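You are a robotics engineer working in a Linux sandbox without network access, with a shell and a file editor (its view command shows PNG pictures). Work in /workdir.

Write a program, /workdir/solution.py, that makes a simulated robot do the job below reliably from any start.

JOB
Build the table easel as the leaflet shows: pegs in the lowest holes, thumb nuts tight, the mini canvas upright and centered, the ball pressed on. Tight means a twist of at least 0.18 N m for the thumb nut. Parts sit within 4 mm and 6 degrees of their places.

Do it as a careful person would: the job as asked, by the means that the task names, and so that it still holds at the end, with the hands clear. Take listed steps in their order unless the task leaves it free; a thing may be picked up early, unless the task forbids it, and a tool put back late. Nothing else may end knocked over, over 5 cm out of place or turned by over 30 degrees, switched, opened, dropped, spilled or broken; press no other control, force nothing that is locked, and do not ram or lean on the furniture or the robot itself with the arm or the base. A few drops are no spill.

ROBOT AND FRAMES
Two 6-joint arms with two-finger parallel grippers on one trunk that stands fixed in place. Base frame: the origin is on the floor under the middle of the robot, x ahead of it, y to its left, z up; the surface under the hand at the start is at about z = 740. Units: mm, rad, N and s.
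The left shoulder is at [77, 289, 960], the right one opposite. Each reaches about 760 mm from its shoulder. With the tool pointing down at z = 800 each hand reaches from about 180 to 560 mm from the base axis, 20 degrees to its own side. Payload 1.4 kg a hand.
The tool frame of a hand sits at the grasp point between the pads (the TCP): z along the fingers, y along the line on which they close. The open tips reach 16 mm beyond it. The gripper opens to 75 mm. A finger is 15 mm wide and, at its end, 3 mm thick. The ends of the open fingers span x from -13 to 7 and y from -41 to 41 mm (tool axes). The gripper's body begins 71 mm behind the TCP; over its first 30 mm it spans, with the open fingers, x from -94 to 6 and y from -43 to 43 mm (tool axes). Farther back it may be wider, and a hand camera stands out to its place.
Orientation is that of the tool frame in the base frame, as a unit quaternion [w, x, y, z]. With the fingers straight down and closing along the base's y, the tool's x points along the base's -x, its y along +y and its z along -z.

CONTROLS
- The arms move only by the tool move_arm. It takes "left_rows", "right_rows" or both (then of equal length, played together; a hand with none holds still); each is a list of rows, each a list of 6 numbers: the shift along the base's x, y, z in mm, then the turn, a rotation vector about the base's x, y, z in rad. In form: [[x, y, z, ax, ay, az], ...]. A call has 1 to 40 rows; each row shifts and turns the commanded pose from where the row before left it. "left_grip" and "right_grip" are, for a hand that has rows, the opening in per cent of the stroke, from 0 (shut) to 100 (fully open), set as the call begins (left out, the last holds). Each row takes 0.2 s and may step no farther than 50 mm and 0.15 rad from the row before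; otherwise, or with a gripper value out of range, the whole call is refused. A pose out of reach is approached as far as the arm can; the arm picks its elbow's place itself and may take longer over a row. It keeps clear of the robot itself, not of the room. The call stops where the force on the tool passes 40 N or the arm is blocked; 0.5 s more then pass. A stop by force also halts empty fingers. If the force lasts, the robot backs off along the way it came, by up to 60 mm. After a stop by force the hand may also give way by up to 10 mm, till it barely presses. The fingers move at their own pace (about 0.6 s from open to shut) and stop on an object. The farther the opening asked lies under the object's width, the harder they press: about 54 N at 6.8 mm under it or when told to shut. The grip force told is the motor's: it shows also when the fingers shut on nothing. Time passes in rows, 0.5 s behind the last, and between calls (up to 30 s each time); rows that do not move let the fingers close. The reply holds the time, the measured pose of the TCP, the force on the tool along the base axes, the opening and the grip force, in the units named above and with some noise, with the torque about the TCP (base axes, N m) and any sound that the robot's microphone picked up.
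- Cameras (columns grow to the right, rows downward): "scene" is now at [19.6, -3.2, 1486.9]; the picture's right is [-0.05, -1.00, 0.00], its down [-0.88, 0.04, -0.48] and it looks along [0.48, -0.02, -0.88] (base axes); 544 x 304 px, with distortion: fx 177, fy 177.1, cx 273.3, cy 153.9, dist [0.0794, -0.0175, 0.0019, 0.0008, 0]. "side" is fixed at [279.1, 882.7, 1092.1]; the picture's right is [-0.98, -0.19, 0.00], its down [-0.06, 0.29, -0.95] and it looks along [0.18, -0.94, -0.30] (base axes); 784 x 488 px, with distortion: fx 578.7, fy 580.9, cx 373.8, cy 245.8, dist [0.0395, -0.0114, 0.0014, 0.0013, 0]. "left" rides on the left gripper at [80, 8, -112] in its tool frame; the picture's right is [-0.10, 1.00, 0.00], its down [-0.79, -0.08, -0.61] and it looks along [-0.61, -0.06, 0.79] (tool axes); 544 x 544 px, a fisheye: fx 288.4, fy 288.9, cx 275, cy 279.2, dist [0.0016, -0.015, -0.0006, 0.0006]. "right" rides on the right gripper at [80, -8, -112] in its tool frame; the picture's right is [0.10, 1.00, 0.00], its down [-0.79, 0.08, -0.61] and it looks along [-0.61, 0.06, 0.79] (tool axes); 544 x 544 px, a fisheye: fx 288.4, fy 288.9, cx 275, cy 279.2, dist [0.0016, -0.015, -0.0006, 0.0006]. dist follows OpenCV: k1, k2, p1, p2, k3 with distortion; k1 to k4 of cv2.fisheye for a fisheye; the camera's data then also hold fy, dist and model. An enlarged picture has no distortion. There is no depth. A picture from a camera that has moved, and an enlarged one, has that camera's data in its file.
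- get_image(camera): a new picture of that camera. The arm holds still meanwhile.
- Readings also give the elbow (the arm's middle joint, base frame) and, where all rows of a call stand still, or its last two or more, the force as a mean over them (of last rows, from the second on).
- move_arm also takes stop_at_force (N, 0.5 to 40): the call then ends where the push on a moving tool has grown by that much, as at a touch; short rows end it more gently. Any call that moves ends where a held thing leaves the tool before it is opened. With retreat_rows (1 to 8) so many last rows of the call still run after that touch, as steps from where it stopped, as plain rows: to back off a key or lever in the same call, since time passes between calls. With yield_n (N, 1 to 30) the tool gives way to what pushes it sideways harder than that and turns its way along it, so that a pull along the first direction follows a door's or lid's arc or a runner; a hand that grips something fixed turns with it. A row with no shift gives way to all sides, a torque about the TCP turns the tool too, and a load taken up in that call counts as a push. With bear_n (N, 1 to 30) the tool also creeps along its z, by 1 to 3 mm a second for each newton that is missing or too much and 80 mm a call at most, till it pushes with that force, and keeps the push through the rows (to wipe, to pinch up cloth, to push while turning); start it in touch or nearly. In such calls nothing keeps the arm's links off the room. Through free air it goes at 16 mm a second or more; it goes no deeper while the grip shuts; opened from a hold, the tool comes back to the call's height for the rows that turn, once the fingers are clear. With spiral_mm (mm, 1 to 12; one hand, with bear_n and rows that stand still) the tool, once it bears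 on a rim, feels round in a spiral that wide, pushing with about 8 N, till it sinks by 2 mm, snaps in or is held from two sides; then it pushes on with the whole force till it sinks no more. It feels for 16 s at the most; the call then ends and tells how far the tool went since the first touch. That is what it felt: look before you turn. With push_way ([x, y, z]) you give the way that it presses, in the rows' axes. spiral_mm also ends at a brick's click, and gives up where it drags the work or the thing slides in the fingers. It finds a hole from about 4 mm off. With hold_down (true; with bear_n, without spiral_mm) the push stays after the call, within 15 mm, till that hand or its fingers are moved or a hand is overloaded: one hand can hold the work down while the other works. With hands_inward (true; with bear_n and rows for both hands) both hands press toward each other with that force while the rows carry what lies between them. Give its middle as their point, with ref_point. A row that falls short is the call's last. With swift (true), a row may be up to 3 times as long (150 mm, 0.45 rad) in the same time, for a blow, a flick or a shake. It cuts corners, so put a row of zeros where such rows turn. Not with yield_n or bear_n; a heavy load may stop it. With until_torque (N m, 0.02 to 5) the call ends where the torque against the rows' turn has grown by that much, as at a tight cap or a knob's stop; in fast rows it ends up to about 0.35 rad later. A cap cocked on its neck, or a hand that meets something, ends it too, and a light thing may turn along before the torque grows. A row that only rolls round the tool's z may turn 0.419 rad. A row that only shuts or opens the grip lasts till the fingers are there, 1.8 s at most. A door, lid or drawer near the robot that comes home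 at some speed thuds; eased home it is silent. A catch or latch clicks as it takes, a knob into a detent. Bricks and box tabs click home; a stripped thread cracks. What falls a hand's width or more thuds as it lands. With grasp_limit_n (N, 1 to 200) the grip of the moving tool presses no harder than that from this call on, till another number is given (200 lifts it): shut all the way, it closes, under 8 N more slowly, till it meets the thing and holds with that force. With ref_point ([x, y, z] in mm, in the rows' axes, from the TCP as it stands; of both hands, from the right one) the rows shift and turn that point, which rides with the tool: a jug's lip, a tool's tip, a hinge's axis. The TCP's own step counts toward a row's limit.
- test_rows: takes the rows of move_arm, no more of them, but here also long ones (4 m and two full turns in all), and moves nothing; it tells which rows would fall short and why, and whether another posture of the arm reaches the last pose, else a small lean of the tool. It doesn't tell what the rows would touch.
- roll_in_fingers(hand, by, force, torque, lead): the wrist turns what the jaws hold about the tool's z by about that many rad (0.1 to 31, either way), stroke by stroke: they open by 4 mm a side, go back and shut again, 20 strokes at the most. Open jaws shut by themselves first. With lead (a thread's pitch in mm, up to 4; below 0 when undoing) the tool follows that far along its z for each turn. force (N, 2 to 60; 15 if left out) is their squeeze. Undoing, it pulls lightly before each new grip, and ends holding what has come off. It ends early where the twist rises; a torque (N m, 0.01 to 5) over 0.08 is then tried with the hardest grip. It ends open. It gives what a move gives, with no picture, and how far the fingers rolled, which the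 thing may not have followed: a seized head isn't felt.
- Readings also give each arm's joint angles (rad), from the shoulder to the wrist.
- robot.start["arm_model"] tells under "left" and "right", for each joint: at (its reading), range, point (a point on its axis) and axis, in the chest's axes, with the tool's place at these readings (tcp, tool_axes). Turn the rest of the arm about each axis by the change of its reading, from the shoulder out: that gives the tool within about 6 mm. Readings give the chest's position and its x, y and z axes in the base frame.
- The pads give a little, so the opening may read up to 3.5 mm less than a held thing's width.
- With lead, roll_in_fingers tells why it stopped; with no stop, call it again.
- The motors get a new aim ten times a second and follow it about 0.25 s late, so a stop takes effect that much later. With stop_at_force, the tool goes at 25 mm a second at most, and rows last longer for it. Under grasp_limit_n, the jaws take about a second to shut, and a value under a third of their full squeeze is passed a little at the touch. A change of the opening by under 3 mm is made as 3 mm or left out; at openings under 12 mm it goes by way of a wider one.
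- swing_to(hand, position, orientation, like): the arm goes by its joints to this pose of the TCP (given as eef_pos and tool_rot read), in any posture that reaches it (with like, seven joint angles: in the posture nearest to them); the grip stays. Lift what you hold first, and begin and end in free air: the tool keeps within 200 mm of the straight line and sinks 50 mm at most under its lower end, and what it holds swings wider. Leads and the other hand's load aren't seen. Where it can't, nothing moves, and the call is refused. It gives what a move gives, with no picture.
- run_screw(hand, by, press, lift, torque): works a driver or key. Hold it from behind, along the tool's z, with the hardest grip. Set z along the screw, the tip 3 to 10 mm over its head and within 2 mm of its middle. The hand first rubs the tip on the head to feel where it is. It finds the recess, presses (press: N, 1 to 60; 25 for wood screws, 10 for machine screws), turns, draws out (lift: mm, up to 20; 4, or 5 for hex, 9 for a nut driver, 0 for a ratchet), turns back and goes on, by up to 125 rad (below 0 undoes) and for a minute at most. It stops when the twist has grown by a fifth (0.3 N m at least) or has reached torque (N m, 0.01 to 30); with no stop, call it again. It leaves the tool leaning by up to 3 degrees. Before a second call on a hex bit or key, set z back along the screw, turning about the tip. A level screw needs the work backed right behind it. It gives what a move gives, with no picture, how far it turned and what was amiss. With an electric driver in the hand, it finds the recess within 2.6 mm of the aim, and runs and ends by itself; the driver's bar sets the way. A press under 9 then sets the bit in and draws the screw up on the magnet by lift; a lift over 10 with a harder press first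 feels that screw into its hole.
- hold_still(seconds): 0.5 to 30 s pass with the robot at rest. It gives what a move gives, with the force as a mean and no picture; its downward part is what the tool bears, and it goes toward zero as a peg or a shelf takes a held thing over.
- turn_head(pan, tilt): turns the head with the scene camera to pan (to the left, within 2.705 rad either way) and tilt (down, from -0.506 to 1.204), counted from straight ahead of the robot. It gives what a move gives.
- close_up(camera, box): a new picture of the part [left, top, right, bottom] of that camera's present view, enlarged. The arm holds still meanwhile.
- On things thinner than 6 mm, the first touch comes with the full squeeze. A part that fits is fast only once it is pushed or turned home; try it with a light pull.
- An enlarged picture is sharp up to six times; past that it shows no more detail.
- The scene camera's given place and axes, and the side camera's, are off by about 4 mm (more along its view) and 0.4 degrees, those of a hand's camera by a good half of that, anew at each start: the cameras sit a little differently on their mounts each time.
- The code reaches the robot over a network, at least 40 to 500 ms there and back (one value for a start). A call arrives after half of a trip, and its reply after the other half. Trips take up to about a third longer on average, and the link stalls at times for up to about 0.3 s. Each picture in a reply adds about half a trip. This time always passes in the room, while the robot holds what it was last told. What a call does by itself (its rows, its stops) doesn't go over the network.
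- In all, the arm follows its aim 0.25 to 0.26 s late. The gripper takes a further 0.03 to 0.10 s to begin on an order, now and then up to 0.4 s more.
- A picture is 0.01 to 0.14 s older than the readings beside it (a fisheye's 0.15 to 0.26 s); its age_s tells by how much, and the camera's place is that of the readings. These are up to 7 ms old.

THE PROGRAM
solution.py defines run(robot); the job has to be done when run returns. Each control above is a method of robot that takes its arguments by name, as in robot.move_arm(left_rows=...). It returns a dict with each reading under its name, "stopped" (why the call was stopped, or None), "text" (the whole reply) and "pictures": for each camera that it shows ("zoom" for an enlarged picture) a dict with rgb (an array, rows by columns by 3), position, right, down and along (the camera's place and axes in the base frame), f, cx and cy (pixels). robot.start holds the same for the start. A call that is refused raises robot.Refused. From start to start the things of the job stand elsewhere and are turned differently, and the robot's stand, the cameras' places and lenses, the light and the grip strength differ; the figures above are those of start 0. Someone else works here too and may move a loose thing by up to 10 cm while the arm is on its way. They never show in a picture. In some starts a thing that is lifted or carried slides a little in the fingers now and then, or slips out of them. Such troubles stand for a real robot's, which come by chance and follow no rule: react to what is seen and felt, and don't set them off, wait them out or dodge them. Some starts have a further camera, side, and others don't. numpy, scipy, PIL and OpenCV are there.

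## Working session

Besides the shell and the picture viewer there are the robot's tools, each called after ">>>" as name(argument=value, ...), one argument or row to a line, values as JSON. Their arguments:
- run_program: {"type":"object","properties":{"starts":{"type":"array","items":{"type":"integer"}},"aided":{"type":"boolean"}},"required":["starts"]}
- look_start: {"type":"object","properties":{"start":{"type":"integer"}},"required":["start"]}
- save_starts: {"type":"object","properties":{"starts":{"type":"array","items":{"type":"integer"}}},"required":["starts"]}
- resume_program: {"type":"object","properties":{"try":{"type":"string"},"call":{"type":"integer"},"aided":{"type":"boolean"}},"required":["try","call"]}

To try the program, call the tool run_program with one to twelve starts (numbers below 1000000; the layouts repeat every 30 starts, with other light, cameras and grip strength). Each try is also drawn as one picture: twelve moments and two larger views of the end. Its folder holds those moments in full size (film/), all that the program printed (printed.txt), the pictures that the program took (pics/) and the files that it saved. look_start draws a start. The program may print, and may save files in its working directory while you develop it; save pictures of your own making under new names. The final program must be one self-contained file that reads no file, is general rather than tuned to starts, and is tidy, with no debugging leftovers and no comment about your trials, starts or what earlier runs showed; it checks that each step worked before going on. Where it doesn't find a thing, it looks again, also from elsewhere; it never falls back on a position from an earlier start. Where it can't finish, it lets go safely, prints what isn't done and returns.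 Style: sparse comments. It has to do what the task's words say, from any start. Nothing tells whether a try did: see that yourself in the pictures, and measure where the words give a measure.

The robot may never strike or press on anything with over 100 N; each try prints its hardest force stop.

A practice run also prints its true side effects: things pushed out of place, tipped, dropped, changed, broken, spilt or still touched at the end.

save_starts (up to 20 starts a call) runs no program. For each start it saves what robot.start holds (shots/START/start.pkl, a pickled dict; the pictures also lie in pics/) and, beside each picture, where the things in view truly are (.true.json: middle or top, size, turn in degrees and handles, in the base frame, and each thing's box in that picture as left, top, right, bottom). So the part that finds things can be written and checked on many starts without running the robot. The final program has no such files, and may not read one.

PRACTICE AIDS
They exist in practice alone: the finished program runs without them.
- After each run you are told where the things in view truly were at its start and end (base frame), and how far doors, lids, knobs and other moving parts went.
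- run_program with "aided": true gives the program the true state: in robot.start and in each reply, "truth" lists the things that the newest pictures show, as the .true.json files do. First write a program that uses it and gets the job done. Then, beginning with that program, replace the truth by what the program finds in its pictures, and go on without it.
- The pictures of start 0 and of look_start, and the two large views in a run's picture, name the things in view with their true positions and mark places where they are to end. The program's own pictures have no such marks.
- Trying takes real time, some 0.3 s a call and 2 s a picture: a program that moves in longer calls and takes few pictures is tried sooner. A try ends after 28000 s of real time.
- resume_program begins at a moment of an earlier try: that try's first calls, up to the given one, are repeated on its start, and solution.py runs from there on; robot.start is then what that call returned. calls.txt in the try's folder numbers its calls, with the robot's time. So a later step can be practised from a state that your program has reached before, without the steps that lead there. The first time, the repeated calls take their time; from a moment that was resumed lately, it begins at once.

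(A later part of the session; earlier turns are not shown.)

```bash
cd /workdir && cat src/j_bench.py src/j_survey.py
```

```text
# ---------------------------------------------------------------- the workbench as the robot knows it

class Trouble(Exception):
    pass


def lying_play(T, across, angle):
    """Play of a thing that can only slide and spin on the table."""
    return np.kron(np.eye(2), T[:3, :3].T)[:, [0, 1, 5]] * (across, across, angle * DEG)


def new_thing(kind, T, across=3.0, angle=2.0):
    thing = Node(T, shape=SHAPES[kind]).put(T, play=lying_play(T, across, angle))
    thing.kind, thing.doubted, thing.fallen, thing.taken_from = kind, False, False, T
    return thing


def middle(thing):
    return apply(thing.world(), thing.shape.centre)


class Bench:
    def __init__(self, robot):
        self.robot, self.things, self.fixtures, self.reserved, self.failed_grips = robot, [], [], [], []
        self.edge = self.ends = self.head = self.tiles = self.overview_views = self.holder_home = None
        self.arms = [Arm(robot, hand) for hand in SIDE]
        self.rng, self.dropped = np.random.default_rng(1), set()

    def of_kind(self, kind):
        return [t for t in self.things if t.kind == kind]

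    def base(self):
        return self.of_kind("base")[0]

    def other(self, arm):
        return self.arms[1 - self.arms.index(arm)]

    def space(self, arm, gap=None):
        load = None if arm.held is None else (arm.held.kind, arm.held.local())
        return Space(arm, self.other(arm), self.things + self.fixtures, arm.gap if gap is None else gap, load)

    def go(self, arm, q, gap=None, margins=(25, 12, 5)):
        space = self.space(arm, None if gap is None else max(gap, arm.gap))
        for margin in margins:
            corners = space.route(q, margin)
            if corners:
                arm.follow(corners, gap)
                if arm.stopped:
                    raise Trouble(f"the {arm.hand} arm was stopped: {arm.stopped}")
                return
        raise Trouble(f"no free way for the {arm.hand} arm")

    def park(self, arm):
        if np.abs(arm.q - PARKED - arm.offset).max() > 0.1:
            self.go(arm, PARKED + arm.offset)

    def hands(self):
        return [part for arm in self.arms for part in (arm.fingers, arm.body)]

    def fit(self, arm, views, targets, reach, rounds=3):
        return Fit(views, targets, self.things + self.hands(), reach, rounds)

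    def in_sight(self, view, things):
        seen = apply(inv(view.node.world()), [middle(t) for t in things])
        return [t for t, p in zip(things, seen) if p[2] > 0.62 * norm(p) and norm(p) < 550]

    def aim_camera(self, arm):
        """Finds how the camera sits on its mount from where the fingers show."""
        view = arm.full_view
        for _ in range(3):
            fit = Fit([view], [arm.fingers], reach=11, rounds=4)
            if fit.quality(arm.fingers) > 0.7:
                fit.keep(arm.lens)
                break
            arm.lens.x[:] = 0
            arm.follow([PARKED + self.rng.uniform(-0.4, 0.4) * np.eye(6)[5]])
            view = arm.snap()
            arm.tool.loosen()
        arm.lens.loosen()

    def viewpoints(self, arm, point, count, near, far, rise=1.0):
        """Random joint angles from which the hand's camera sees the point."""
        rng = self.rng
        away = np.c_[rng.normal(size=(count, 2)), np.full(count, rise)]
        away /= norm(away, axis=1, keepdims=True)
        angles = np.c_[np.arctan2(-away[:, 1], -away[:, 0]), np.arccos(-away[:, 2]), rng.uniform(0, 7, count)]
        aside = np.c_[-rng.uniform(0.25, 0.6, count), rng.uniform(-0.4, 0.4, count)]
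        C = np.tile(np.eye(4), (count, 1, 1))
        C[:, :3, :3] = (Rotation.from_euler("ZYZ", angles) * Rotation.from_euler("XY", aside)).as_matrix()
        C[:, :3, 3] = point + away * rng.uniform(near, far, (count, 1))
        q, room = arm.joints(C @ inv(arm.lens.T))
        return q[room > 0.15]

    def calibrate(self, arm):
        """Learns the arm's errors by looking at the larger parts from the most telling postures."""
        base = self.of_kind("base")[0]
        marks = [t for t in self.things if t.kind in ("base", "ledge", "rail", "mast", "upright")]
        good = 0
        for _ in range(20):
            mark = base if good < 5 else min(marks, key=lambda t: self.rng.uniform(0, 250) - SIDE[arm.hand] * middle(t)[1])
            q = self.viewpoints(arm, middle(mark), 500, 220, 380)[:60]
            q = q[self.space(arm).gaps(q) >= FAR] if len(q) else q
            if not len(q):
                continue
            J = arm.slopes(q) / (np.sqrt(np.diag(SCATTER)))[:, None]
            gain = np.linalg.slogdet(np.eye(6) + J @ arm.cov @ np.swapaxes(J, 1, 2))[1]
            self.go(arm, q[np.argmax(gain - 0.6 * np.abs(q - arm.q).max(1))], margins=(FAR - 1, 30))
            view = arm.snap()
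            doubt = 4 * math.sqrt(np.trace(arm.tool.play[:3] @ arm.tool.play[:3].T)) + 3
            self.fit(arm, [view], [mark], min(45, 1.5 * doubt), 2)
            seen = self.in_sight(view, self.things)
            fit = self.fit(arm, [view], seen, 7)
            log("calibrate", arm.hand, mark.kind, round(doubt, 1), [(t.kind, round(float(fit.quality(t)), 2)) for t in seen],
                arm.tool.play @ arm.tool.x / MM_DEG)
            if fit.quality(mark) > 0.6:
                for t in seen:
                    if t.x.size and fit.quality(t) > 0.6:
                        fit.keep(t)
                arm.learn(fit)
                good += 1
            for t in seen:
                t.x[:] = 0
            if good == 8:
                return
        if good < 3:
            raise Trouble(f"the {arm.hand} hand's camera can't make out the parts")


# ---------------------------------------------------------------- keeping track of where things are

CUBE = np.array([(x, y, z) for x in (-1, 1) for y in (-1, 1) for z in (-1, 1)], float)
STAND = SHAPES["holder"].hulls + [hull + (0, 0, 6) for hull in SHAPES["canvas"].hulls]


class Surveyor(Bench):
    def aim_head(self, pan):
        self.robot.turn_head(pan=pan, tilt=1.07)
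        whole = View(self.robot.get_image(camera="scene")["pictures"]["scene"])
        uv = whole.project([(x, y, TABLE) for x in (170, 900) for y in (-560, 740)])
        low, high = np.maximum(uv.min(0), 4), np.minimum(uv.max(0), (whole.w - 5, whole.h - 5))
        half = (high - low) / 2
        self.tiles = [[int(v) for v in np.r_[low + half * k - 4, low + half * k + half + 4]]
                      for k in ((0, 0), (0, 1), (1, 0), (1, 1))]
        self.head = Node(whole.T)

    def overview(self):
        for arm in self.arms:
            self.park(arm)
        self.overview_views = [View(self.robot.close_up(camera="scene", box=box)["pictures"]["zoom"]) for box in self.tiles]
        for view in self.overview_views:
            view.node = self.head
        return Plot(self.overview_views)

    def mask_room(self, plot, beyond=0):
        plot.unknown |= ((GROUND[..., 0] < self.edge - beyond) | (GROUND[..., 1] < self.ends[0])
                         | (GROUND[..., 1] > self.ends[1]))
        for body in self.fixtures + self.hands():
            plot.cover(body, 0)
        plot.unknown |= plot.outline(PLATFORM.shape.hulls[:1], np.eye(4))
        for arm in self.arms:
            balls = limb_balls(arm, *arm.links(arm.q[None])[:2])[0]
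            plot.unknown |= plot.outline([c + 0.7 * r * CUBE for c, r in zip(balls, LIMB_RADII) if c[2] + r < plot.eye[2]],
                                         np.eye(4))

    def first_survey(self):
        for pan in (0, 0.2, -0.2):
            self.things, self.fixtures = [], []
            self.aim_head(pan)
            plot = self.overview()
            self.edge, *self.ends = plot.table_limits()
            self.mask_room(plot)
            self.find_stand(plot)
            self.fixtures = [body for body in [plot.leaflet()] if body]
            self.mask_room(plot)
            self.find_missing(plot)
            if self.of_kind("base") and self.of_kind("holder"):
                return
        raise Trouble("the base or the canvas holder can't be found")

    def find_stand(self, plot):
        """Finds the canvas standing in its holder."""
        found = plot.matches(STAND, shift(z=TABLE), plot.tinted[BLUE] | plot.tinted[BLACK] | plot.tinted[WHITE])
        log("stand", found and found[0][0])
        if not found or found[0][0] < 0.5:
            return False
        T = found[0][1]
        facing = np.sign((plot.eye - T[:3, 3]) @ T[:3, 1])
        face = plot.outline([np.array([(x, 9 * facing, z) for x in (-80, 80) for z in (45, 140)])], T)
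        painted = (plot.tinted[BLUE] | plot.tinted[BLACK])[face].mean() > 0.4
        T = T @ turn(EZ, math.pi * (painted == (facing > 0)))
        stand = [new_thing("holder", T, 5, 2), new_thing("canvas", T @ shift(z=6), 5, 2)]
        fit = Fit(plot.views, stand, [], 10)
        if self.things and fit.quality(stand[1]) < 0.6:
            return False
        self.things = [t for t in self.things if t.kind not in ("holder", "canvas")] + stand
        for thing in stand:
            thing.put(thing.local(), play=lying_play(T, 4, 1.5))
            plot.cover(thing, 4)
        return True

    def missing(self):
        return [kind for kind, n in KIT.items() for _ in range(n - len(self.of_kind(kind)))]

    def find_missing(self, plot):
        for kind in self.missing():
            thing = plot.find(kind, self.things + self.hands())
            log("found", kind, thing and middle(thing))
            if thing:
                thing.fallen = kind in self.dropped
                self.things.append(thing)
                plot.cover(thing)

    def align_head(self):
        """Brings the first survey into line with what the hands have seen since."""
        self.head.loosen([5, 5, 6, 0.6, 0.6, 0.6])
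        for reach in (16, 5):
            fit = Fit(self.overview_views, self.things, [], reach, 2)
        log("head", self.head.play @ self.head.x / MM_DEG, [round(fit.quality(t), 2) for t in self.things])
        for node in fit.nodes:
            fit.keep(node)
        self.head.loosen()

    def confirm(self, plot, group):
        """Checks that a thing, with what hangs on it, is where it was thought to be or hidden from view."""
        thing = group[0]
        if np.mean([plot.share(t, plot.unknown) for t in group]) > 0.6:
            return not thing.doubted
        for t in group[1:]:
            t.loosen()
        thing.put(thing.local(), play=lying_play(thing.local(), 4, 400 / thing.shape.radius))
        for reach in (10, 4):
            fit = Fit(plot.views, group, self.things + self.hands(), reach, 2)
        tinted = plot.share(thing, plot.tinted[thing.shape.tint] | plot.tinted[BLACK] | plot.unknown)
        log("confirm", thing.kind, round(fit.quality(thing), 2), round(tinted, 2))
        good = fit.quality(thing) > (0.8 if thing.doubted else 0.62) and (tinted > 0.6 or len(group) > 1 or thing.kind == "canvas")
        thing.put(thing.local() if good else thing.T, play=lying_play(thing.T, 3, 1))
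        return good

    def survey(self):
        """Looks over the table again and finds what has moved."""
        plot = self.overview()
        self.mask_room(plot)
        lying = [t for t in self.things if t.parent is None]
        if all(t in lying for t in self.of_kind("canvas")) and self.find_stand(plot):
            lying = [t for t in lying if t in self.things]
        for thing in sorted(lying, key=lambda t: -t.shape.radius):
            group = [thing] + [t for t in self.things if t.parent is thing]
            if not self.confirm(plot, group):
                if len(group) > 1 or thing.kind == "holder":
                    self.relocate(plot, group)
                else:
                    self.things.remove(thing)
                    continue
            thing.doubted = False
            for t in group:
                plot.cover(t)
        self.find_missing(plot)
        self.search()

    def relocate(self, plot, group):
        hulls = [apply(inv(group[0].world()) @ t.world(), hull) for t in group for hull in t.shape.hulls]
        patch = np.any([plot.tinted[t.shape.tint] for t in group], 0) | plot.tinted[BLUE] * (len(group) > 10)
        found = plot.matches(hulls, shift(z=TABLE), patch)
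        if found and found[0][0] > 0.5:
            group[0].put(found[0][1])
            self.confirm(plot, group)

    def search(self):
        """Looks with the hands into the places that the head can't see."""
        xs, ys = np.meshgrid(np.arange(self.edge - 30, 800, 22), np.arange(self.ends[0] + 10, self.ends[1], 22))
        ground = np.c_[xs.ravel(), ys.ravel(), np.full(xs.size, TABLE + 7)]
        bodies = self.things + self.fixtures + [PLATFORM]
        ground = ground[np.min([b.shape.distance(apply(inv(b.world()), ground)) for b in self.fixtures + [PLATFORM]], 0) > 0]
        need = np.where(in_view(self.head.world(), ground, bodies + self.hands(), 0), 0.02, 1.0)
        for _ in range(8):
            if not set(self.missing()) - {"block"}:
                return
            options = []
            for arm in self.arms:
                aims = ground[self.rng.choice(len(ground), 12, p=need / need.sum())]
                q = np.vstack([self.viewpoints(arm, aim, 120, 260, 420, 1.5)[:6] for aim in aims])
                for qi in q[self.space(arm).gaps(q) > 35] if len(q) else []:
                    C = arm.links(qi)[2] @ arm.lens.T
                    seen = in_view(C, ground, bodies + [Node(C @ inv(arm.lens.T), shape=arm.fingers.shape)], 0.7)
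                    seen &= norm(ground - C[:3, 3], axis=1) < 480
                    options.append((need @ seen, arm, qi, seen))
            _, arm, q, seen = max(options, key=lambda o: o[0])
            self.go(arm, q)
            view = arm.snap()
            arm.tool.loosen()
            plot = Plot([view])
            self.mask_room(plot, 40)
            for thing in self.things:
                plot.cover(thing, 4)
            self.find_missing(plot)
            need[seen] *= 0.05
            self.park(arm)

    def new_side(self, thing, sides):
        """Takes a hand's camera to where it sees a thing from as far as may be from the sides so far, and adds that."""
        centre, others, options = middle(thing), [t for t in self.things if t is not thing] + [PLATFORM], []
        for arm in self.arms:
            self.park(arm)
        for arm in self.arms:
            q = self.viewpoints(arm, centre, 1500, 150, 230, 1.2)[:200]
            for qi in q[self.space(arm).gaps(q) > 25] if len(q) else []:
                T = arm.links(qi)[2]
                if in_view(T @ arm.lens.T, centre + 12 * OCTAHEDRON, others + [Node(T, shape=arm.fingers.shape)], 0.7).all():
                    side = unit((T @ arm.lens.T)[:3, 3] - centre)
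                    options.append((norm(side - sides, axis=1).min(), arm, qi, side))
        if not options:
            raise Trouble(f"no camera gets a view of the {thing.kind}")
        _, arm, q, side = max(options, key=lambda o: o[0])
        self.go(arm, q)
        sides.append(side)
        return arm

    def examine(self, thing):
        """Looks from several sides at a small part that has fallen, to tell how it has come to rest."""
        kind, sides, evidence, poses = thing.kind, [-EZ], [], []
        rests = resting(kind) + [on_table(kind, turn(EX, a * DEG)) for a in range(60, 181, 30) if kind == "ball"]
        rivals = [turn(EZ, a * DEG) @ T for T in rests for a in range(0, 360, 30)]
        for _ in range(4 if kind == "ball" else 2):
            arm, centre = self.new_side(thing, sides), middle(thing)
            view, tallies = arm.snap(centre + (thing.shape.radius + 25) * OCTAHEDRON), []
            poses.append([])
            for T in rivals:
                arm.loosen()
                rolling = np.kron(np.eye(2), T[:3, :3].T)[:, 3:5] * 10 * DEG * (kind == "ball")
                thing.put(moved(T, centre * (1, 1, 0)), play=np.c_[lying_play(T, 5, 12), rolling])
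                self.fit(arm, [view], [thing], 14, 2)
                tallies.append(self.fit(arm, [view], [thing], 4, 2).tally(thing))
                poses[-1].append(thing.world())
            found, expected = np.transpose(tallies)
            evidence.append((2 * found - expected) / (found.max() + 8))
            best = np.argmax(np.mean(evidence, 0) + 0.02 * (np.arange(len(rivals)) < 12))
            log("examine", kind, sides[-1], best, np.reshape(evidence[-1], (-1, 12)).max(1), np.mean(evidence, 0).reshape(-1, 12).max(1))
            thing.put(poses[-1][best])
            if evidence[-1].max() < 0.3:
                thing.doubted = True
                raise Trouble(f"the {kind} isn't where it was")
        T = max(zip(evidence, poses), key=lambda e: e[0][best] - e[0][:12].max())[1][best]
        T = moved(on_table(kind, T if best >= 12 or kind != "ball" else AS_IS), middle(thing) * (1, 1, 0))
        thing.put(T, play=lying_play(T, 3, 3)).fallen = False


def in_view(C, points, bodies, cone):
    own = apply(inv(C), points)
    depth = norm(own, axis=1)
    return (first_hit(bodies, C, own / depth[:, None])[0] > depth - 2) & (own[:, 2] > cone * depth)
```

```bash
cd /workdir && cat src/k_handle.py
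```

```text
# ---------------------------------------------------------------- taking and putting down

NEVER = 1e3
HOVER = 50.0


def strain(value, ample, least):
    """A cost that grows as a margin shrinks from ample to least."""
    return np.where(value < least, NEVER, 4 * (np.maximum(0, ample - value) / (ample - least)) ** 2)


def skew_of(coming, shut):
    return np.arccos(np.clip((coming[..., :3, 1] * shut[..., :3, 1]).sum(-1), -1, 1))


def opening(coming, shut, width):
    return np.minimum(75.0, width + 15 + 8 * np.round(5 * skew_of(coming, shut)))


def holds(arm):
    return abs(arm.gap + 1 - arm.held.width) < 3.5


class Plan:
    def __init__(self, cost, arm, coming, shut, width, goal):
        self.cost, self.arm, self.coming, self.shut, self.width, self.goal = cost, arm, coming, shut, width, goal
        self.gap = float(opening(coming, shut, width))


class Handler(Surveyor):
    def reach_cost(self, arm, T):
        """The cost of runs of tool poses (last axis but two) for the arm's joints."""
        q, room = arm.joints(T)
        jump = np.abs(np.diff(q, axis=-2)).max((-1, -2)) > 0.9
        return strain(room.min(-1), 0.25, 0.03) + NEVER * jump

    def room_cost(self, arm, T, gaps, bodies, least=1):
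        """The cost of runs of tool poses for what they pass close to."""
        cost = np.zeros(len(T))
        for gap in np.unique(gaps):
            runs = T[gaps == gap]
            flat = runs.reshape(-1, 4, 4)
            clear = np.minimum(hand_gaps(flat, gap, bodies + [PLATFORM], 5),
                               Space(arm, None, bodies, gap).limbs(arm.joints(flat)[0]) + 4)
            cost[gaps == gap] = strain(clear.reshape(len(runs), -1).min(1), 7, least)
        return cost

    def approach(self, T):
        """Tool poses on the way down to grips T."""
        away = -0.6 * T[..., :3, 2] + 0.4 * EZ
        return np.stack([moved(T, away * s) for s in (0, 20, HOVER)], -3)

    def pick_costs(self, arm, thing, coming, gaps, cost, bodies=None):
        """What grips cost for taking a part; those that can't beat the best found count as impossible."""
        T, found = thing.world(), np.full(len(cost), NEVER)
        runs = self.approach(T @ coming)
        cost = cost + self.reach_cost(arm, runs)
        for failed in self.failed_grips:
            d = gap_between(failed, runs[:, 0])
            cost += 5 * ((norm(d[:, :3], axis=1) < 25) & (norm(d[:, 3:], axis=1) < 0.4))
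        bodies = [t for t in bodies or self.things if t is not thing] + self.fixtures
        order = np.argsort(cost)[:(cost < NEVER).sum()]
        for k in np.split(order, range(120, len(order), 120)):
            if not k.size or found.min() < cost[k[0]] + 1:
                break
            found[k] = cost[k] + self.room_cost(arm, runs[k], gaps[k], bodies)
            wide = gaps[k].min() if thing.kind == "base" else 75
            found[k] += strain(hand_gaps(runs[k, 0], wide, [Node(T, shape=thing.shape)], NEVER), 4, 0)
            for step, beyond in ((1, 20), (2, HOVER)):
                sight_line = np.linspace(arm.lens.T[:3, 3], beyond * EZ, 16)
                found[k] += 7 * (cloud_gaps(sight_line, np.zeros(16), runs[k, step], bodies + [PLATFORM]) < 2)
        return found

    def taking_cost(self, thing, bodies=None):
        coming, shut, width, dislike = grips_for(thing, True)
        return min(self.pick_costs(arm, thing, coming, opening(coming, shut, width), dislike, bodies).min()
                   for arm in self.arms)

    def spots(self, thing, T=None):
        """Free places on the table and how cramped they are, with the part lying as it does now or as at T."""
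        T = thing.world() if T is None else T
        T = moved(T, -apply(T, thing.shape.centre) * (1, 1, 0))
        bodies = [t for t in self.things if t is not thing] + self.fixtures + self.reserved
        spots, clear = np.zeros((0, 4, 4)), np.zeros(0)
        for _ in range(12):
            places = self.rng.uniform((self.edge + 30, -450, 0), (600, 560, 2 * math.pi), (600, 3))
            more = np.array([shift(x, y) @ turn(EZ, a) @ T for x, y, a in places])
            covered = apply(more, CLOUDS[thing.kind][::4])
            border = np.minimum(covered[..., :2].min(1) - (self.edge, self.ends[0]), self.ends[1] - covered[..., 1:2].max(1))
            more = more[border.min(1) > (70 if thing.kind in ("peg", "ball") else 10)]
            gaps = part_gaps(thing.kind, more, bodies, table=False)
            spots, clear = np.concatenate([spots, more[gaps > 10]]), np.r_[clear, gaps[gaps > 10]]
            if len(spots) > 200:
                break
        if not len(spots):
            raise Trouble(f"there is no room to put the {thing.kind} down")
        return spots, strain(clear, FAR, 10) / 2

    def look_at(self, arm, thing, reach, either_way=False):
        """Finds a lying part exactly; with either_way it may also lie end for end."""
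        T, centre = thing.world(), middle(thing)
        view = arm.snap(centre + (thing.shape.radius + reach + 8) * OCTAHEDRON)
        rivals = [T, shift(*centre) @ turn(EZ, math.pi) @ shift(*-centre) @ T][:1 + either_way]
        likeness = []
        for rival in rivals + [None]:
            if rival is None:
                best = int(np.argmax(likeness))
                if best == len(rivals) - 1:
                    break
            arm.loosen()
            start = rivals[best] if rival is None else rival
            thing.put(start, play=lying_play(start, reach / 3, reach * 15 / thing.shape.radius + 1))
            self.fit(arm, [view], [thing], reach, 2)
            fit = self.fit(arm, [view], [thing], 4, 2)
            likeness.append(fit.likeness(thing) + 0.02 * (rival is T))
        log("look", thing.kind, round(fit.quality(thing), 2), np.round(likeness, 2), thing.play @ thing.x / MM_DEG, arm.tool.play @ arm.tool.x / MM_DEG)
        if fit.quality(thing) < 0.55:
            show(fit, [view])
            thing.put(T).doubted = True
            raise Trouble(f"the {thing.kind} isn't where it was")
        fit.keep(thing)
        arm.learn(fit)
        if best:
            raise Trouble(f"the {thing.kind} lies the other way round")

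    def find_hold(self, arm):
        """Finds how the part sits in the fingers, and tells whether it could be made out."""
        thing, before = arm.held, arm.held.local()
        if arm.gap < 2:
            raise Trouble(f"the {thing.kind} has slipped from the fingers")
        if holds(arm):
            view = arm.snap(apply(arm.T, (10, 0, 10) + min(thing.shape.radius + 25, 110) * OCTAHEDRON))
            arm.tool.loosen()
            for slip in (2, 7, 16):
                self.hold(arm, before, slip)
                self.fit(arm, [view], [thing], 3 * slip, 2)
                fit = self.fit(arm, [view], [thing], 3, 2)
                log("hold", thing.kind, round(fit.quality(thing), 2), thing.play @ thing.x / MM_DEG, arm.gap)
                if fit.quality(thing) > 0.72 - 0.012 * slip:
                    fit.keep(thing)
                    return True
            show(fit, [view])
            thing.put(before, arm.tool)
        return False

    def check_hold(self, arm):
        if not self.find_hold(arm):
            raise Trouble(f"the {arm.held.kind} isn't in the fingers as it should be")

    def hold(self, arm, seen, slip=2.0, lengthwise=0.0):
        """Hangs the held part on the tool near where it was seen: it may slide between the pads but hardly tip."""
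        thing, pad = arm.held, shift(z=PAD)
        slid = gap_between(pad, seen @ thing.grip @ pad) * (1, 0, 1, 0, 1, 0)
        shut = thing.grip @ pad @ inv(stepped(pad, slid))
        play = np.kron(np.eye(2), shut[:3, :3]) * (slip, 0.4, slip, 1.2, 1.5 * slip, 1.2) * MM_DEG
        play = np.c_[play, lengthwise * np.eye(6)[0]]
        thing.put(inv(shut), arm.tool).loosen(play, apply(shut, (0, 0, PAD))).start_at(seen)

    def pick(self, thing, plan):
        arm = plan.arm
        self.park(self.other(arm))
        self.failed_grips.append(thing.world() @ plan.coming)
        self.go(arm, arm.joints(self.approach(thing.world() @ plan.coming)[-1])[0], plan.gap)
        self.look_at(arm, thing, 14, thing.kind in ("mast", "upright", "ledge", "clamp", "peg"))
        arm.slide(self.approach(thing.world() @ plan.coming)[1], trust=0.4)
        self.look_at(arm, thing, 5)
        arm.slide(thing.world() @ plan.coming, 6, stop_at_force=14)
        log("at grip", gap_between(thing.world() @ plan.coming, arm.T) / MM_DEG, arm.stopped, arm.force)
        if norm(gap_between(thing.world() @ plan.coming, arm.T)[:3]) > 7:
            raise Trouble(f"the fingers don't get down to the {thing.kind}")
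        thing.taken_from = thing.world()
        if thing.kind == "canvas":
            self.unrack(thing, plan)
        else:
            self.close_on(thing, plan)
            arm.slide(moved(arm.T, 22 * EZ), 8)
        if self.find_hold(arm):
            self.failed_grips.pop()

    def close_on(self, thing, plan):
        arm = plan.arm
        arm.set_gap(0)
        log("shut", arm.gap, plan.width, arm.force)
        if abs(arm.gap + 1 - plan.width) > 3.5:
            arm.set_gap(plan.gap)
            raise Trouble(f"the fingers missed the {thing.kind}")
        arm.held, thing.grip, thing.width = thing.put(inv(plan.shut), arm.tool), plan.shut, plan.width

    def unrack(self, thing, plan):
        """Tips the canvas flat between the pads, and draws it near enough to lift it straight out of its holder."""
        def first_in_reach(poses, rise):
            runs = np.array([[P @ shift(z=z) @ plan.shut for z in (0, rise)] for P in poses])
            return poses[np.minimum(arm.joints(runs)[1].min(1), 0.1).argmax()]

        arm, T, far = plan.arm, thing.world(), np.sign(plan.coming[1, 2].round(2))
        holder, edge = self.of_kind("holder")[0], shift(0, -35 * far, -6)
        tipped = first_in_reach([T @ edge @ turn(EX, far * a * DEG) @ inv(edge) for a in range(30)], 0)
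        drawn = first_in_reach([T @ shift(y=-far * s) for s in range(0, 160, 4)], 42)
        log("UNRACK", far, gap_between(T, tipped) / MM_DEG, gap_between(T, drawn)[:3])
        arm.slide(tipped @ plan.shut, 6)
        self.close_on(thing, plan)
        if self.holder_home is None:
            self.holder_home = holder.world()
        holder.put(drawn @ inv(T) @ holder.world())
        for step in (shift(0, -6 * far, 2), shift(z=2), shift(z=42)):
            arm.slide(drawn @ step @ plan.shut, 6, trust=0)

    def lane(self):
        """The strip of table over which the canvas may have to be drawn."""
        T = self.of_kind("holder")[0].world()
        y = min(apply(inv(T), [arm.links(arm.q)[0][0] for arm in self.arms]), key=norm)[1]
        return Node(T, shape=Shape(GREY).box((-118, 118), (0, np.sign(y) * max(45, abs(y) - 475)), (0, 60)).done())

    def restore_holder(self):
        """Pushes the canvas holder back to where it stood, with the tips of the open fingers."""
        holder, home = self.of_kind("holder")[0], self.holder_home
        for _ in range(3):
            d = gap_between(holder.world(), home)
            log("HOLDER", d / MM_DEG)
            if norm(d[:2]) < 22 and abs(d[5]) < 15 * DEG:
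                return
            way = np.sign(d[:3] @ home[:3, 1]) * EY
            tips = np.array([frame(-41 * way + 14 * EZ, rot(np.cross(way, EZ) * a * DEG) @ -EZ, k * EX) @ shift(z=-16)
                             for a in (20, 30, 40, 48) for k in (-1, 1)])
            above = shift(*(40 * EZ - 15 * way))
            runs = np.stack([T @ tips for T in (holder.world() @ above, *line(holder.world() @ shift(*-12 * way), home, 3))], 1)
            bodies = [t for t in self.things if t is not holder] + self.fixtures
            costs = [self.reach_cost(arm, runs) + self.room_cost(arm, runs, np.full(len(runs), 70), bodies)
                     + strain(hand_gaps(runs[:, 1], 70, [holder]), 14, 3) for arm in self.arms]
            a, g = np.unravel_index(np.argmin(costs), np.shape(costs))
            arm = self.arms[a]
            if costs[a][g] >= NEVER:
                break
            self.park(self.other(arm))
            self.go(arm, arm.joints(runs[g, 0])[0], 70)
            self.look_at(arm, holder, 25)
            arm.slide(holder.world() @ shift(*-12 * way) @ tips[g], 8)
            arm.slide(home @ tips[g], 6, stop_at_force=18)
            holder.put(arm.T @ inv(tips[g]) @ shift(*-way * 2))
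            holder.put(shift(*holder.T[:2, 3], TABLE) @ turn(EZ, yaw_of(holder.T)))
            arm.slide(holder.world() @ above @ tips[g], 8)
            self.look_at(arm, holder, 15)
        raise Trouble("the canvas holder isn't back in its place")

    def withdraw(self, arm):
        """Backs the hand out in a straight line, as far as it takes to have room."""
        space, steps, best = self.space(arm), np.arange(0, 161, 8.0), (-NEVER, None)
        ways = [-arm.T[:3, 2], EZ, EZ - arm.T[:3, 2], *(self.rng.normal(size=(24, 3)) - arm.T[:3, 2])]
        for i, way in enumerate(map(unit, ways)):
            if i > 2 and best[0] > 12:
                break
            run = np.array([moved(arm.T, way * s) for s in steps])
            q, room = arm.joints(run)
            clear = space.gaps(q)
            fine = np.cumprod((room > 0.02) & (clear > min(2, clear[0] - 1))).astype(bool)
            merit = np.where(fine, np.minimum(clear, 22) - steps / 40 + np.minimum(steps, 32) / 8, -NEVER)
            best = max(best, (merit.max(), run[merit.argmax()]), key=lambda b: b[0])
        if best[1] is not None:
            arm.slide(best[1], 8)

    def let_go(self, arm, parent=None):
        """Takes the strain off the arm, and opens in two steps so that nothing is sent rolling."""
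        thing, T, width = arm.held, arm.held.world(), arm.gap
        arm.slide(arm.T, rest=0, trust=0)
        for more in (5, 13):
            arm.set_gap(min(75, width + more))
        arm.held = None
        return thing.put(T if parent is None else inv(parent.world()) @ T, parent)

    def mistrust(self, thing):
        thing.fallen = True
        self.dropped.add(thing.kind)

    def put_down(self, arm, T):
        thing = arm.held
        self.go(arm, arm.joints(moved(T, 25 * EZ) @ inv(thing.local()))[0])
        if self.find_hold(arm):
            arm.slide(moved(T, 6 * EZ) @ inv(thing.local()), rest=0, trust=0.4)
        else:
            self.mistrust(thing)
        arm.slide(moved(T, -1 * EZ) @ inv(thing.local()), 3, stop_at_force=12, trust=0)
        log("put", arm.stopped, arm.force, gap_between(T, thing.world()) / MM_DEG)
        self.let_go(arm).put(T, play=lying_play(T, 3, 3))
        self.withdraw(arm)

    def transfer_plan(self, thing, spots, spot_costs):
        """The best grip that takes a part from where it lies to one of the spots."""
        grips = grips_for(thing, True)
        usable = clears_table(spots[0] @ grips[1]) & (np.abs((spots[0] @ grips[1])[:, 2, 1]) < 0.31)
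        if not usable.any():
            return None
        coming, shut, width, dislike = (values[usable] for values in grips)
        bodies, plans = [t for t in self.things if t is not thing] + self.fixtures, []
        for arm in self.arms:
            runs = self.approach(spots[:, None] @ shut)
            there = self.reach_cost(arm, runs) + spot_costs[:, None]
            here = self.pick_costs(arm, thing, coming, opening(coming, shut, width), dislike + there.min(0)) - there.min(0)
            total = here + there
            s, g = np.unravel_index(np.argsort(total, axis=None)[:150], total.shape)
            s, g = s[total[s, g] < NEVER / 2], g[total[s, g] < NEVER / 2]
            cost = total[s, g] + self.room_cost(arm, runs[s, g], np.minimum(75, width[g] + 13), bodies)
            plans += [Plan(c, arm, coming[j], shut[j], width[j], spots[i]) for c, i, j in zip(cost, s, g) if c < NEVER]
        return min(plans, key=lambda p: p.cost, default=None)

    def seat_costs(self, arm, seat, thing, shut, width, beam, least=1):
        """For each grip, the cost of the best of the seat's poses, and that pose."""
        runs, grip, which = seat.runs(shut, width)
        cost = self.reach_cost(arm, beam @ runs)
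        k = cost < NEVER
        bodies = [t for t in self.things if t is not thing] + self.fixtures
        cost[k] += self.room_cost(arm, beam @ runs[k], np.minimum(75, width[grip[k]] + 10), bodies, least)
        return cost[which].min(1), seat.poses[cost[which].argmin(1)]
```

```bash
cd /workdir && cat src/l_mate.py
```

```text
# ---------------------------------------------------------------- putting parts together

RIVALS = (0, 3, 6, 9, 12)
SMALL = ("peg", "nut", "clamp", "ball")


class Fitter(Handler):
    def __init__(self, robot):
        super().__init__(robot)
        self.seated, self.fastened, self.steady = {}, set(), set()
        self.eye = self.site = self.at_seat = None

    def beam(self):
        return self.base().world() @ BEAM

    def guide(self, seat):
        """The beam's frame as the parts that carry this seat hand it on."""
        def via(kind, side=0):
            host = next(s for s in self.seated if s.kind == kind and s.side == side)
            return self.seated[host].world() @ inv(host.poses[0])

        beam = self.beam()
        if seat.kind == "peg":
            return via("upright", seat.side)
        if seat.kind == "nut":
            T = via("upright", seat.side)
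            to_hole = apply(inv(T) @ via("rail"), seat.lead) - seat.lead
            return T @ shift(*to_hole - np.clip(to_hole, -0.6, 0.6) * (1, 1, 0))
        if seat.kind in ("ledge", "rail"):
            z = seat.lead[2] + seat.mouths[0]
            a, b = (apply(via("upright", i), (x, 0, z)) for i, x in enumerate((-SOCKET_X, SOCKET_X)))
            up, splay = unit((a + b) / 2 - beam[:3, 3]), norm(b - a) / 2 - SOCKET_X
            return frame((a + b) / 2 - z * up, up, np.cross(up, b - a)) @ shift(np.sign(seat.lead[0]) * splay)
        if seat.kind == "mast":
            return frame(beam[:3, 3], apply(via("rail"), (0, 0, 135)) - beam[:3, 3], beam[:3, 1])
        if seat.kind == "canvas":
            return moved(beam, apply(via("ledge"), seat.lead) - apply(beam, seat.lead))
        return beam if seat.kind == "upright" else via("mast")

    def way_out(self, seat):
        return self.guide(seat)[:3, :3] @ seat.out

    def tool_at(self, arm, seat, P, height, aside=np.zeros(3)):
        return self.guide(seat) @ moved(P, seat.out * height + aside) @ inv(arm.held.local())

    def offset(self, thing, seat, P):
        """How far the part's leading point is from its seat, and the part's turn, in the beam's axes."""
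        now = inv(self.guide(seat)) @ thing.world() @ inv(P)
        return np.r_[apply(now, seat.lead) - seat.lead, rotvec(now[:3, :3])]

    def height(self, seat):
        return self.offset(self.seated[seat], seat, seat.poses[0])[:3] @ seat.out

    def settle(self, seat, height=None):
        """Hangs a seated part on the base with the play of its joint; a given height is only a guess."""
        thing, base, P = self.seated[seat], self.base(), seat.poses[0]
        play, seen = np.array(seat.play, float), inv(base.world()) @ thing.world()
        if height is not None:
            play[2] = 3
        thing.put(inv(base.world()) @ self.guide(seat) @ moved(P, seat.out * (height or 0)), base)
        thing.loosen(play, apply(inv(P), seat.lead)).start_at(seen)
        thing.x[2] *= height is None

    def find_vantage(self, eye, space, spot, line_of_sight, groups, screens, limbs, span):
        """Brings a hand's camera to where it sees each group of parts around a spot, across a line of sight."""
        q = self.viewpoints(eye, spot, 4000, 190, 330, 0.5)
        if not len(q):
            return False
        C = eye.links(q)[2] @ eye.lens.T
        rays = spot - C[:, :3, 3]
        far = norm(rays, axis=1)
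        merit = norm(np.cross(rays, line_of_sight), axis=1) / far - far / 600 - 0.05 * np.abs(q - eye.q).max(1)
        order = np.argsort(-merit)[:400]
        order = order[space.gaps(q[order]) > 28][:60]
        marks = [np.vstack([apply(T, CLOUDS[kind]) for kind, T in group]) for group in groups]
        marks = [m[np.argsort(np.maximum(norm(m - spot, axis=1), 2 * span * self.rng.uniform(size=len(m))))[:50]]
                 for m in marks]
        for i in order:
            own_fingers = Node(C[i] @ inv(eye.lens.T), shape=eye.fingers.shape)
            shares = [seen_share(C[i], m, screens + [own_fingers], limbs) for m in marks]
            merit[i] += 4 * min(0.4, *shares) + sum(shares) / 2
        for i in sorted(order, key=lambda i: -merit[i])[:4]:
            corners = self.space(eye).route(q[i], 22, 150)
            if corners:
                eye.follow(corners)
                log("eye", len(q), len(order), round(merit[i], 2), round(far[i]), rays[i] / far[i], line_of_sight)
                return True
        return False

    def easel(self):
        return [self.base(), *self.seated.values()]

    def post_eye(self, arm, seat, P, height):
        """Lets the other hand's camera watch the joint from aside."""
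        eye, thing = self.other(arm), arm.held
        spot = apply(self.guide(seat), seat.lead + seat.out * height)
        tools = np.array([self.tool_at(arm, seat, P, h) for h in np.linspace(0, seat.travel + 20, 4)])
        at_work = self.tool_at(arm, seat, P, height + 4)
        stand_ins = [Node(T @ thing.local(), shape=thing.shape) for T in (*tools, at_work)]
        others = [t for t in self.things if t is not thing]
        space = Space(eye, arm, others + stand_ins + self.fixtures, eye.gap, other_q=arm.joints(tools)[0])
        groups = [[(thing.kind, stand_ins[-1].T)], [(t.kind, t.world()) for t in self.easel()]]
        screens = others + stand_ins[-1:] + [Node(at_work, shape=s) for s in (arm.fingers.shape, HAND_BODY)]
        limbs = limb_balls(arm, *arm.links(arm.joints(at_work[None])[0])[:2])[0]
        line_of_sight = unit(spot - (at_work @ arm.lens.T)[:3, 3])
        found = self.find_vantage(eye, space, spot, line_of_sight, groups, screens, limbs, seat.span)
        self.eye = eye if found else None

    def dismiss_eye(self):
        if self.eye:
            self.park(self.eye)
        self.eye = None

    def watch(self, arm, seat, thing, height, reach, rivals=(), support=0.45):
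        """Measures the part against the easel with the hands' cameras; rivals are other heights that it may be at."""
        def refit(guess):
            self.settle(seat, guess)
            return self.fit(arm, views, targets, 3, 2)

        spot, arms = apply(self.guide(seat), seat.lead + seat.out * height), [a for a in (arm, self.eye) if a]
        wanted = np.vstack([spot + max(62, seat.span + 5) * OCTAHEDRON, middle(thing) + max(20, seat.span) * OCTAHEDRON])
        details = [spot + x * self.beam()[:3, 0] + 45 * OCTAHEDRON for x in seat.details]
        views, base = [a.snap(points) for a in arms for points in (wanted, *details)], self.base()
        before = [(t, t.local()) for t in (thing, *self.easel())]
        base.put(base.local(), play=lying_play(base.local(), reach / 3, reach / 6))
        for s, t in self.seated.items():
            if s in self.steady:
                t.loosen()
            else:
                self.settle(s, self.height(s) if t is thing else None)
        if thing is arm.held:
            self.hold(arm, thing.local(), reach / 6, reach / 2 if seat.kind == "canvas" and self.eye else 0)
        targets = list(dict.fromkeys([thing, *self.easel()]))
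        fit = self.fit(arm, views, targets, reach)
        if rivals:
            guesses = [self.height(seat)] + [h for h in rivals if abs(h - self.height(seat)) > 2]
            likeness = [refit(h).likeness(thing) + 0.04 * (h == guesses[0]) for h in guesses]
            log("   rivals", np.array(guesses), np.array(likeness))
            fit = refit(guesses[np.argmax(likeness)])
        good = fit.quality(thing) > 0.4 and max(fit.quality(t) for t in targets if t is not thing) > 0.5
        good = good and fit.support(thing) > support
        log("   watch", seat.kind, round(fit.support(thing), 2), [(t.kind, round(float(fit.quality(t)), 2)) for t in targets], [a.tool.play @ a.tool.x / MM_DEG for a in arms])
        show(fit, views)
        if good:
            for t in targets:
                if t.x.size:
                    fit.keep(t)
            for a in arms:
                a.learn(fit, False)
            return fit.quality(thing)
        for node in fit.nodes:
            node.x[:] = 0
        for t, T in before:
            t.put(T, t.parent)
        return 0.0

    def sight(self, arm, seat, P, height, reach=5.0, aside=0):
        """How far the held part is beside its way in, and how far out from its seat."""
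        if not holds(arm):
            raise Trouble(f"the {seat.kind} has slipped")
        watch = partial(self.watch, arm, seat, arm.held, height)
        if not (watch(reach) or watch(3 * reach, support=0)):
            raise Trouble(f"the {seat.kind} can't be made out at the easel")
        d = self.offset(arm.held, seat, P)
        log(" sight", d / MM_DEG, "at", height, arm.force)
        out = d[:3] @ seat.out
        swing = SOCKET_X * abs(d[5]) if seat.kind == "ledge" else 0
        return norm(d[:3] - out * seat.out - aside) + swing, out

    def stir(self, arm, seat, P, height, aside, radius):
        """Circles the hand while it presses the part toward that height."""
        u, v = np.eye(3)[seat.out == 0]
        arm.trace([self.tool_at(arm, seat, P, height, aside + radius * math.sin(a / 4) * (math.cos(a) * u + math.sin(a) * v))
                   for a in np.linspace(0, 4 * math.pi, 23)], trust=0)

    def stages(self, arm, seat, P):
        """The leading points that go in one after the other; the rail comes tilted and meets one stud at a time."""
        def tilted(x, angle):
            end = copy.copy(seat)
            end.lead, end.side, end.details = seat.lead + x * EX, int(x > 0), (0,)
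            return end, shift(*end.lead) @ turn(EY, angle) @ shift(*-end.lead) @ P

        if seat.kind != "rail":
            return [(seat, P)]
        ways = [[tilted(x, k * 5 * DEG) for x in (k * SOCKET_X, -k * SOCKET_X)] for k in (-1, 1)]
        return max(ways, key=lambda way: arm.joints(self.tool_at(arm, *way[0], seat.travel))[1])

    def size_up(self, arm, seat, P):
        """Holds the rail aside, so that the camera above it sees the studs; they stay so till they are touched."""
        runs = np.array([[self.tool_at(arm, seat, P, seat.travel + 17, y * s * EY) for s in (0, 0.5, 1)] for y in (-55, 55)])
        q, room = arm.joints(runs)
        clear = np.minimum(200 * room, self.space(arm).gaps(q.reshape(-1, 6)).reshape(room.shape))[:, 1:].min(1)
        log("SIZE UP", clear)
        if clear.max() > 6:
            arm.slide(runs[clear.argmax(), 2])
            self.sight(arm, seat, P, seat.mouths[0])
            self.steady = set(self.seated)
            arm.slide(runs[0, 0])

    def enter(self, arm, seat, P, mouth, aside):
        """Lines the leading point up just before a mouth, moves on, and tells whether it went in."""
        arm.slide(self.tool_at(arm, seat, P, mouth + 4.5, aside), 5, 1, trust=0.6, stop_at_force=22)
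        for height in (3, 2.2, 1.5):
            if self.sight(arm, seat, P, mouth, 5, aside)[0] < seat.capture * (1.2 - height / 5):
                break
            arm.slide(self.tool_at(arm, seat, P, mouth + height, aside), 5, 1, trust=0.6)
        self.steady.discard(SEATS[seat.side])
        arm.slide(self.tool_at(arm, seat, P, mouth - 4, aside), 3, 1, trust=0.5, pushing=self.way_out(seat))
        if self.sight(arm, seat, P, mouth, 7)[1] < mouth - 2:
            return True
        log("STIR")
        self.stir(arm, seat, P, mouth - 5, aside, seat.capture + 1.5)
        return self.sight(arm, seat, P, mouth, 7)[1] < mouth - 2

    def thread(self, arm, seat, P, mouth):
        """Gets the held part's leading end into a mouth; the run-up takes the slack out of the joints."""
        stages = self.stages(arm, seat, P)
        for attempt in range(5):
            aside = rot(seat.out * 2.1 * attempt) @ EX * 0.9 * seat.capture * (attempt > 1)
            if seat.kind == "rail":
                self.size_up(arm, seat, P)
            for height in (12, 8):
                arm.slide(self.tool_at(arm, *stages[0], mouth + height, aside), 5, 1, trust=0.6, stop_at_force=22)
                if arm.stopped and self.sight(arm, *stages[0], mouth, 7)[1] > mouth + height + 10:
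                    raise Trouble(f"the {seat.kind} sticks on its way")
            entered = all(self.enter(arm, *stage, mouth, aside) for stage in stages)
            self.steady.clear()
            if entered:
                return
            log("MISS")
            arm.slide(self.tool_at(arm, *stages[0], mouth + 17), 5, 0, trust=0)
        raise Trouble(f"the {seat.kind} doesn't go in")

    def send_home(self, arm, seat, P):
        """Pushes the part in by short steps that keep the hand on its line, and stirs it where it jams."""
        way, d = self.way_out(seat), self.offset(arm.held, seat, P)[:3]
        out = d @ seat.out
        aside = (d - out * seat.out) * (seat.play[0] < 0.5)
        for height in np.linspace(out, -1.5, int(np.clip(out / 5, 0, 5)) + 2)[1:]:
            arm.slide(self.tool_at(arm, seat, P, height, aside), 4, 1, trust=0.6, pushing=way, stop_at_force=22)
            if arm.stopped:
                break
        for beyond in (3, 5, 7):
            if self.sight(arm, seat, P, seat.tell, 7)[1] > HIGHEST[seat.kind] - 0.4:
                log("JAM")
                self.stir(arm, seat, P, -beyond, aside, beyond / 2 + 0.5)
            elif seat.kind == "canvas" and abs(self.offset(arm.held, seat, P)[0]) > 1.2:
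                arm.slide(self.tool_at(arm, seat, P, 0), 3, trust=0.6, pushing=way)
            else:
                return

    def find_seated(self, arm, seat, rivals=()):
        thing = self.seated[seat]
        watch = partial(self.watch, arm, seat, thing, seat.tell, rivals=rivals)
        if not (watch(6) or watch(16, support=0)):
            thing.doubted = True
            raise Trouble(f"the {thing.kind} isn't to be seen in its place")
        log(" seated", self.offset(thing, seat, seat.poses[0]) / MM_DEG)

    def inspect(self, seat):
        """Looks at a seated part from aside, with whichever hand gets a good view."""
        thing, spot = self.seated[seat], apply(self.guide(seat), seat.lead + seat.tell * seat.out)
        groups = [[(thing.kind, thing.world())], [(t.kind, t.world()) for t in self.easel() if t is not thing]]
        for arm in sorted(self.arms, key=lambda a: norm(a.T[:3, 3] - spot)):
            self.park(self.other(arm))
            if self.find_vantage(arm, self.space(arm), spot, self.way_out(seat), groups, self.things, np.zeros((0, 3)),
                                 seat.span):
                if max(self.watch(arm, seat, thing, seat.tell, reach, RIVALS) for reach in (12, 5)) > 0.6:
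                    log(" inspected", seat.kind, self.offset(thing, seat, seat.poses[0]) / MM_DEG)
                    return True
        return False

    def release(self, arm, seat, P):
        thing = arm.held
        self.let_go(arm, self.base())
        thing.put(thing.local() @ inv(P) @ seat.poses[0], self.base())
        self.seated[seat] = thing

    def grip_table(self, seat, thing, rough):
        """The part's grips, and for each arm what they cost at the seat, with the pose to seat it in."""
        coming, shut, width, dislike = grips_for(thing, rough)
        first, which = distinct(np.c_[shut.reshape(-1, 16), width])
        for arm in self.arms:
            cost, goals = self.seat_costs(arm, seat, thing, shut[first], width[first], self.beam())
            yield arm, coming, shut, width, cost[which] + dislike, goals[which]

    def racked(self, thing):
        return thing.kind == "canvas" and norm(thing.world()[:3, 3] - self.of_kind("holder")[0].world()[:3, 3]) < 30

    def direct_plan(self, seat, thing):
        plans = []
        for arm, coming, shut, width, cost, goals in self.grip_table(seat, thing, self.racked(thing)):
            cost = self.pick_costs(arm, thing, coming, opening(coming, shut, width), cost)
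            i = cost.argmin()
            plans.append(Plan(cost[i], arm, coming[i], shut[i], width[i], goals[i]))
        return min(plans, key=lambda p: p.cost)

    def staged_plan(self, seat, thing, rest=None, short=np.eye(4)):
        """Moves the part to a spot from which it can be seated, as it lies or to just short of another rest."""
        spots, crowding = self.spots(thing, rest)
        onward = np.full(len(spots), NEVER)
        lying = thing if rest is None else new_thing(thing.kind, rest)
        for arm, coming, shut, width, cost, _ in self.grip_table(seat, lying, False):
            g = np.argsort(cost)[:30]
            total = cost[g] + self.reach_cost(arm, self.approach(spots[:, None] @ coming[g]))
            s = np.argsort(total.min(1))[:120]
            best = g[total[s].argmin(1)]
            bodies = [t for t in self.things if t is not thing] + self.fixtures
            room = self.room_cost(arm, self.approach(spots[s] @ coming[best]), np.minimum(75, width[best] + 15), bodies)
            onward[s] = np.minimum(onward[s], total[s].min(1) + room)
        good = np.argsort(onward + crowding)[:60]
        return self.transfer_plan(thing, spots[good] @ short, (onward + crowding)[good])

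    def tumble_plans(self, seat, thing):
        """Plans that lay a fallen part on another side; the hand can't turn quite so far, so it tips the last bit."""
        T = thing.world()
        for axis in np.unique([y for _, y, _, _ in GRIPS[thing.kind] if abs(T[2, :3] @ y) < 0.14], axis=0):
            for k in (-1, 1):
                rest, landing = (on_table(thing.kind, T @ turn(axis, k * a * DEG)) for a in (90, 77.5))
                if apply(rest, thing.shape.centre)[2] < TABLE + 32:
                    yield self.staged_plan(seat, thing, rest, inv(rest) @ landing)

    def loose(self, kind):
        return [t for t in self.of_kind(kind) if t.parent is None]

    def fetch(self, seat):
        """Takes a part for the seat in a grip that can seat it, laying it elsewhere first if need be."""
        for moves in range(4):
            loose = self.loose(seat.kind)
            if not loose:
                raise Trouble(f"the {seat.kind} can't be found")
            for thing in loose:
                if thing.fallen and thing.kind in SMALL:
                    self.examine(thing)
            plan, thing = min(((self.direct_plan(seat, t), t) for t in loose), key=lambda p: p[0].cost)
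            log("DIRECT", seat.kind, plan.arm.hand, round(plan.cost, 2), plan.shut[:3].round(2).tolist())
            if plan.cost > 4 + 3 * moves and not self.racked(thing):
                staged = [(p, t) for t in loose for p in [self.staged_plan(seat, t)] if p]
                tumbling = not staged and plan.cost >= NEVER and seat.kind in SMALL
                if tumbling:
                    staged = [(p, t) for t in loose for p in self.tumble_plans(seat, t) if p]
                first, part = min(staged, key=lambda p: p[0].cost, default=(None, None))
                log("STAGED", tumbling, first and (first.arm.hand, round(first.cost, 2), first.goal[:3, 3]))
                if first and first.cost + 2 + 3 * moves < plan.cost:
                    self.pick(part, first)
                    self.put_down(first.arm, first.goal)
                    if tumbling:
                        self.mistrust(part)
                    continue
            if plan.cost >= NEVER:
                break
            self.pick(thing, plan)
            return plan.arm
        raise Trouble(f"no grip gets the {seat.kind} to its place")


def seen_share(C, points, bodies, limbs):
    """The share of the points that a camera at C has in plain view."""
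    own = apply(inv(C), points)
    depth = norm(own, axis=1)
    rays, balls = own / depth[:, None], apply(inv(C), limbs)
    along = np.clip(rays @ balls.T, 0, depth[:, None])
    hidden = (norm(rays[:, None] * along[..., None] - balls, axis=-1) < LIMB_RADII[:len(limbs)]).any(1)
    return ((first_hit(bodies, C, rays)[0] > depth - 2) & ~hidden & (rays[:, 2] > 0.65)).mean()
```

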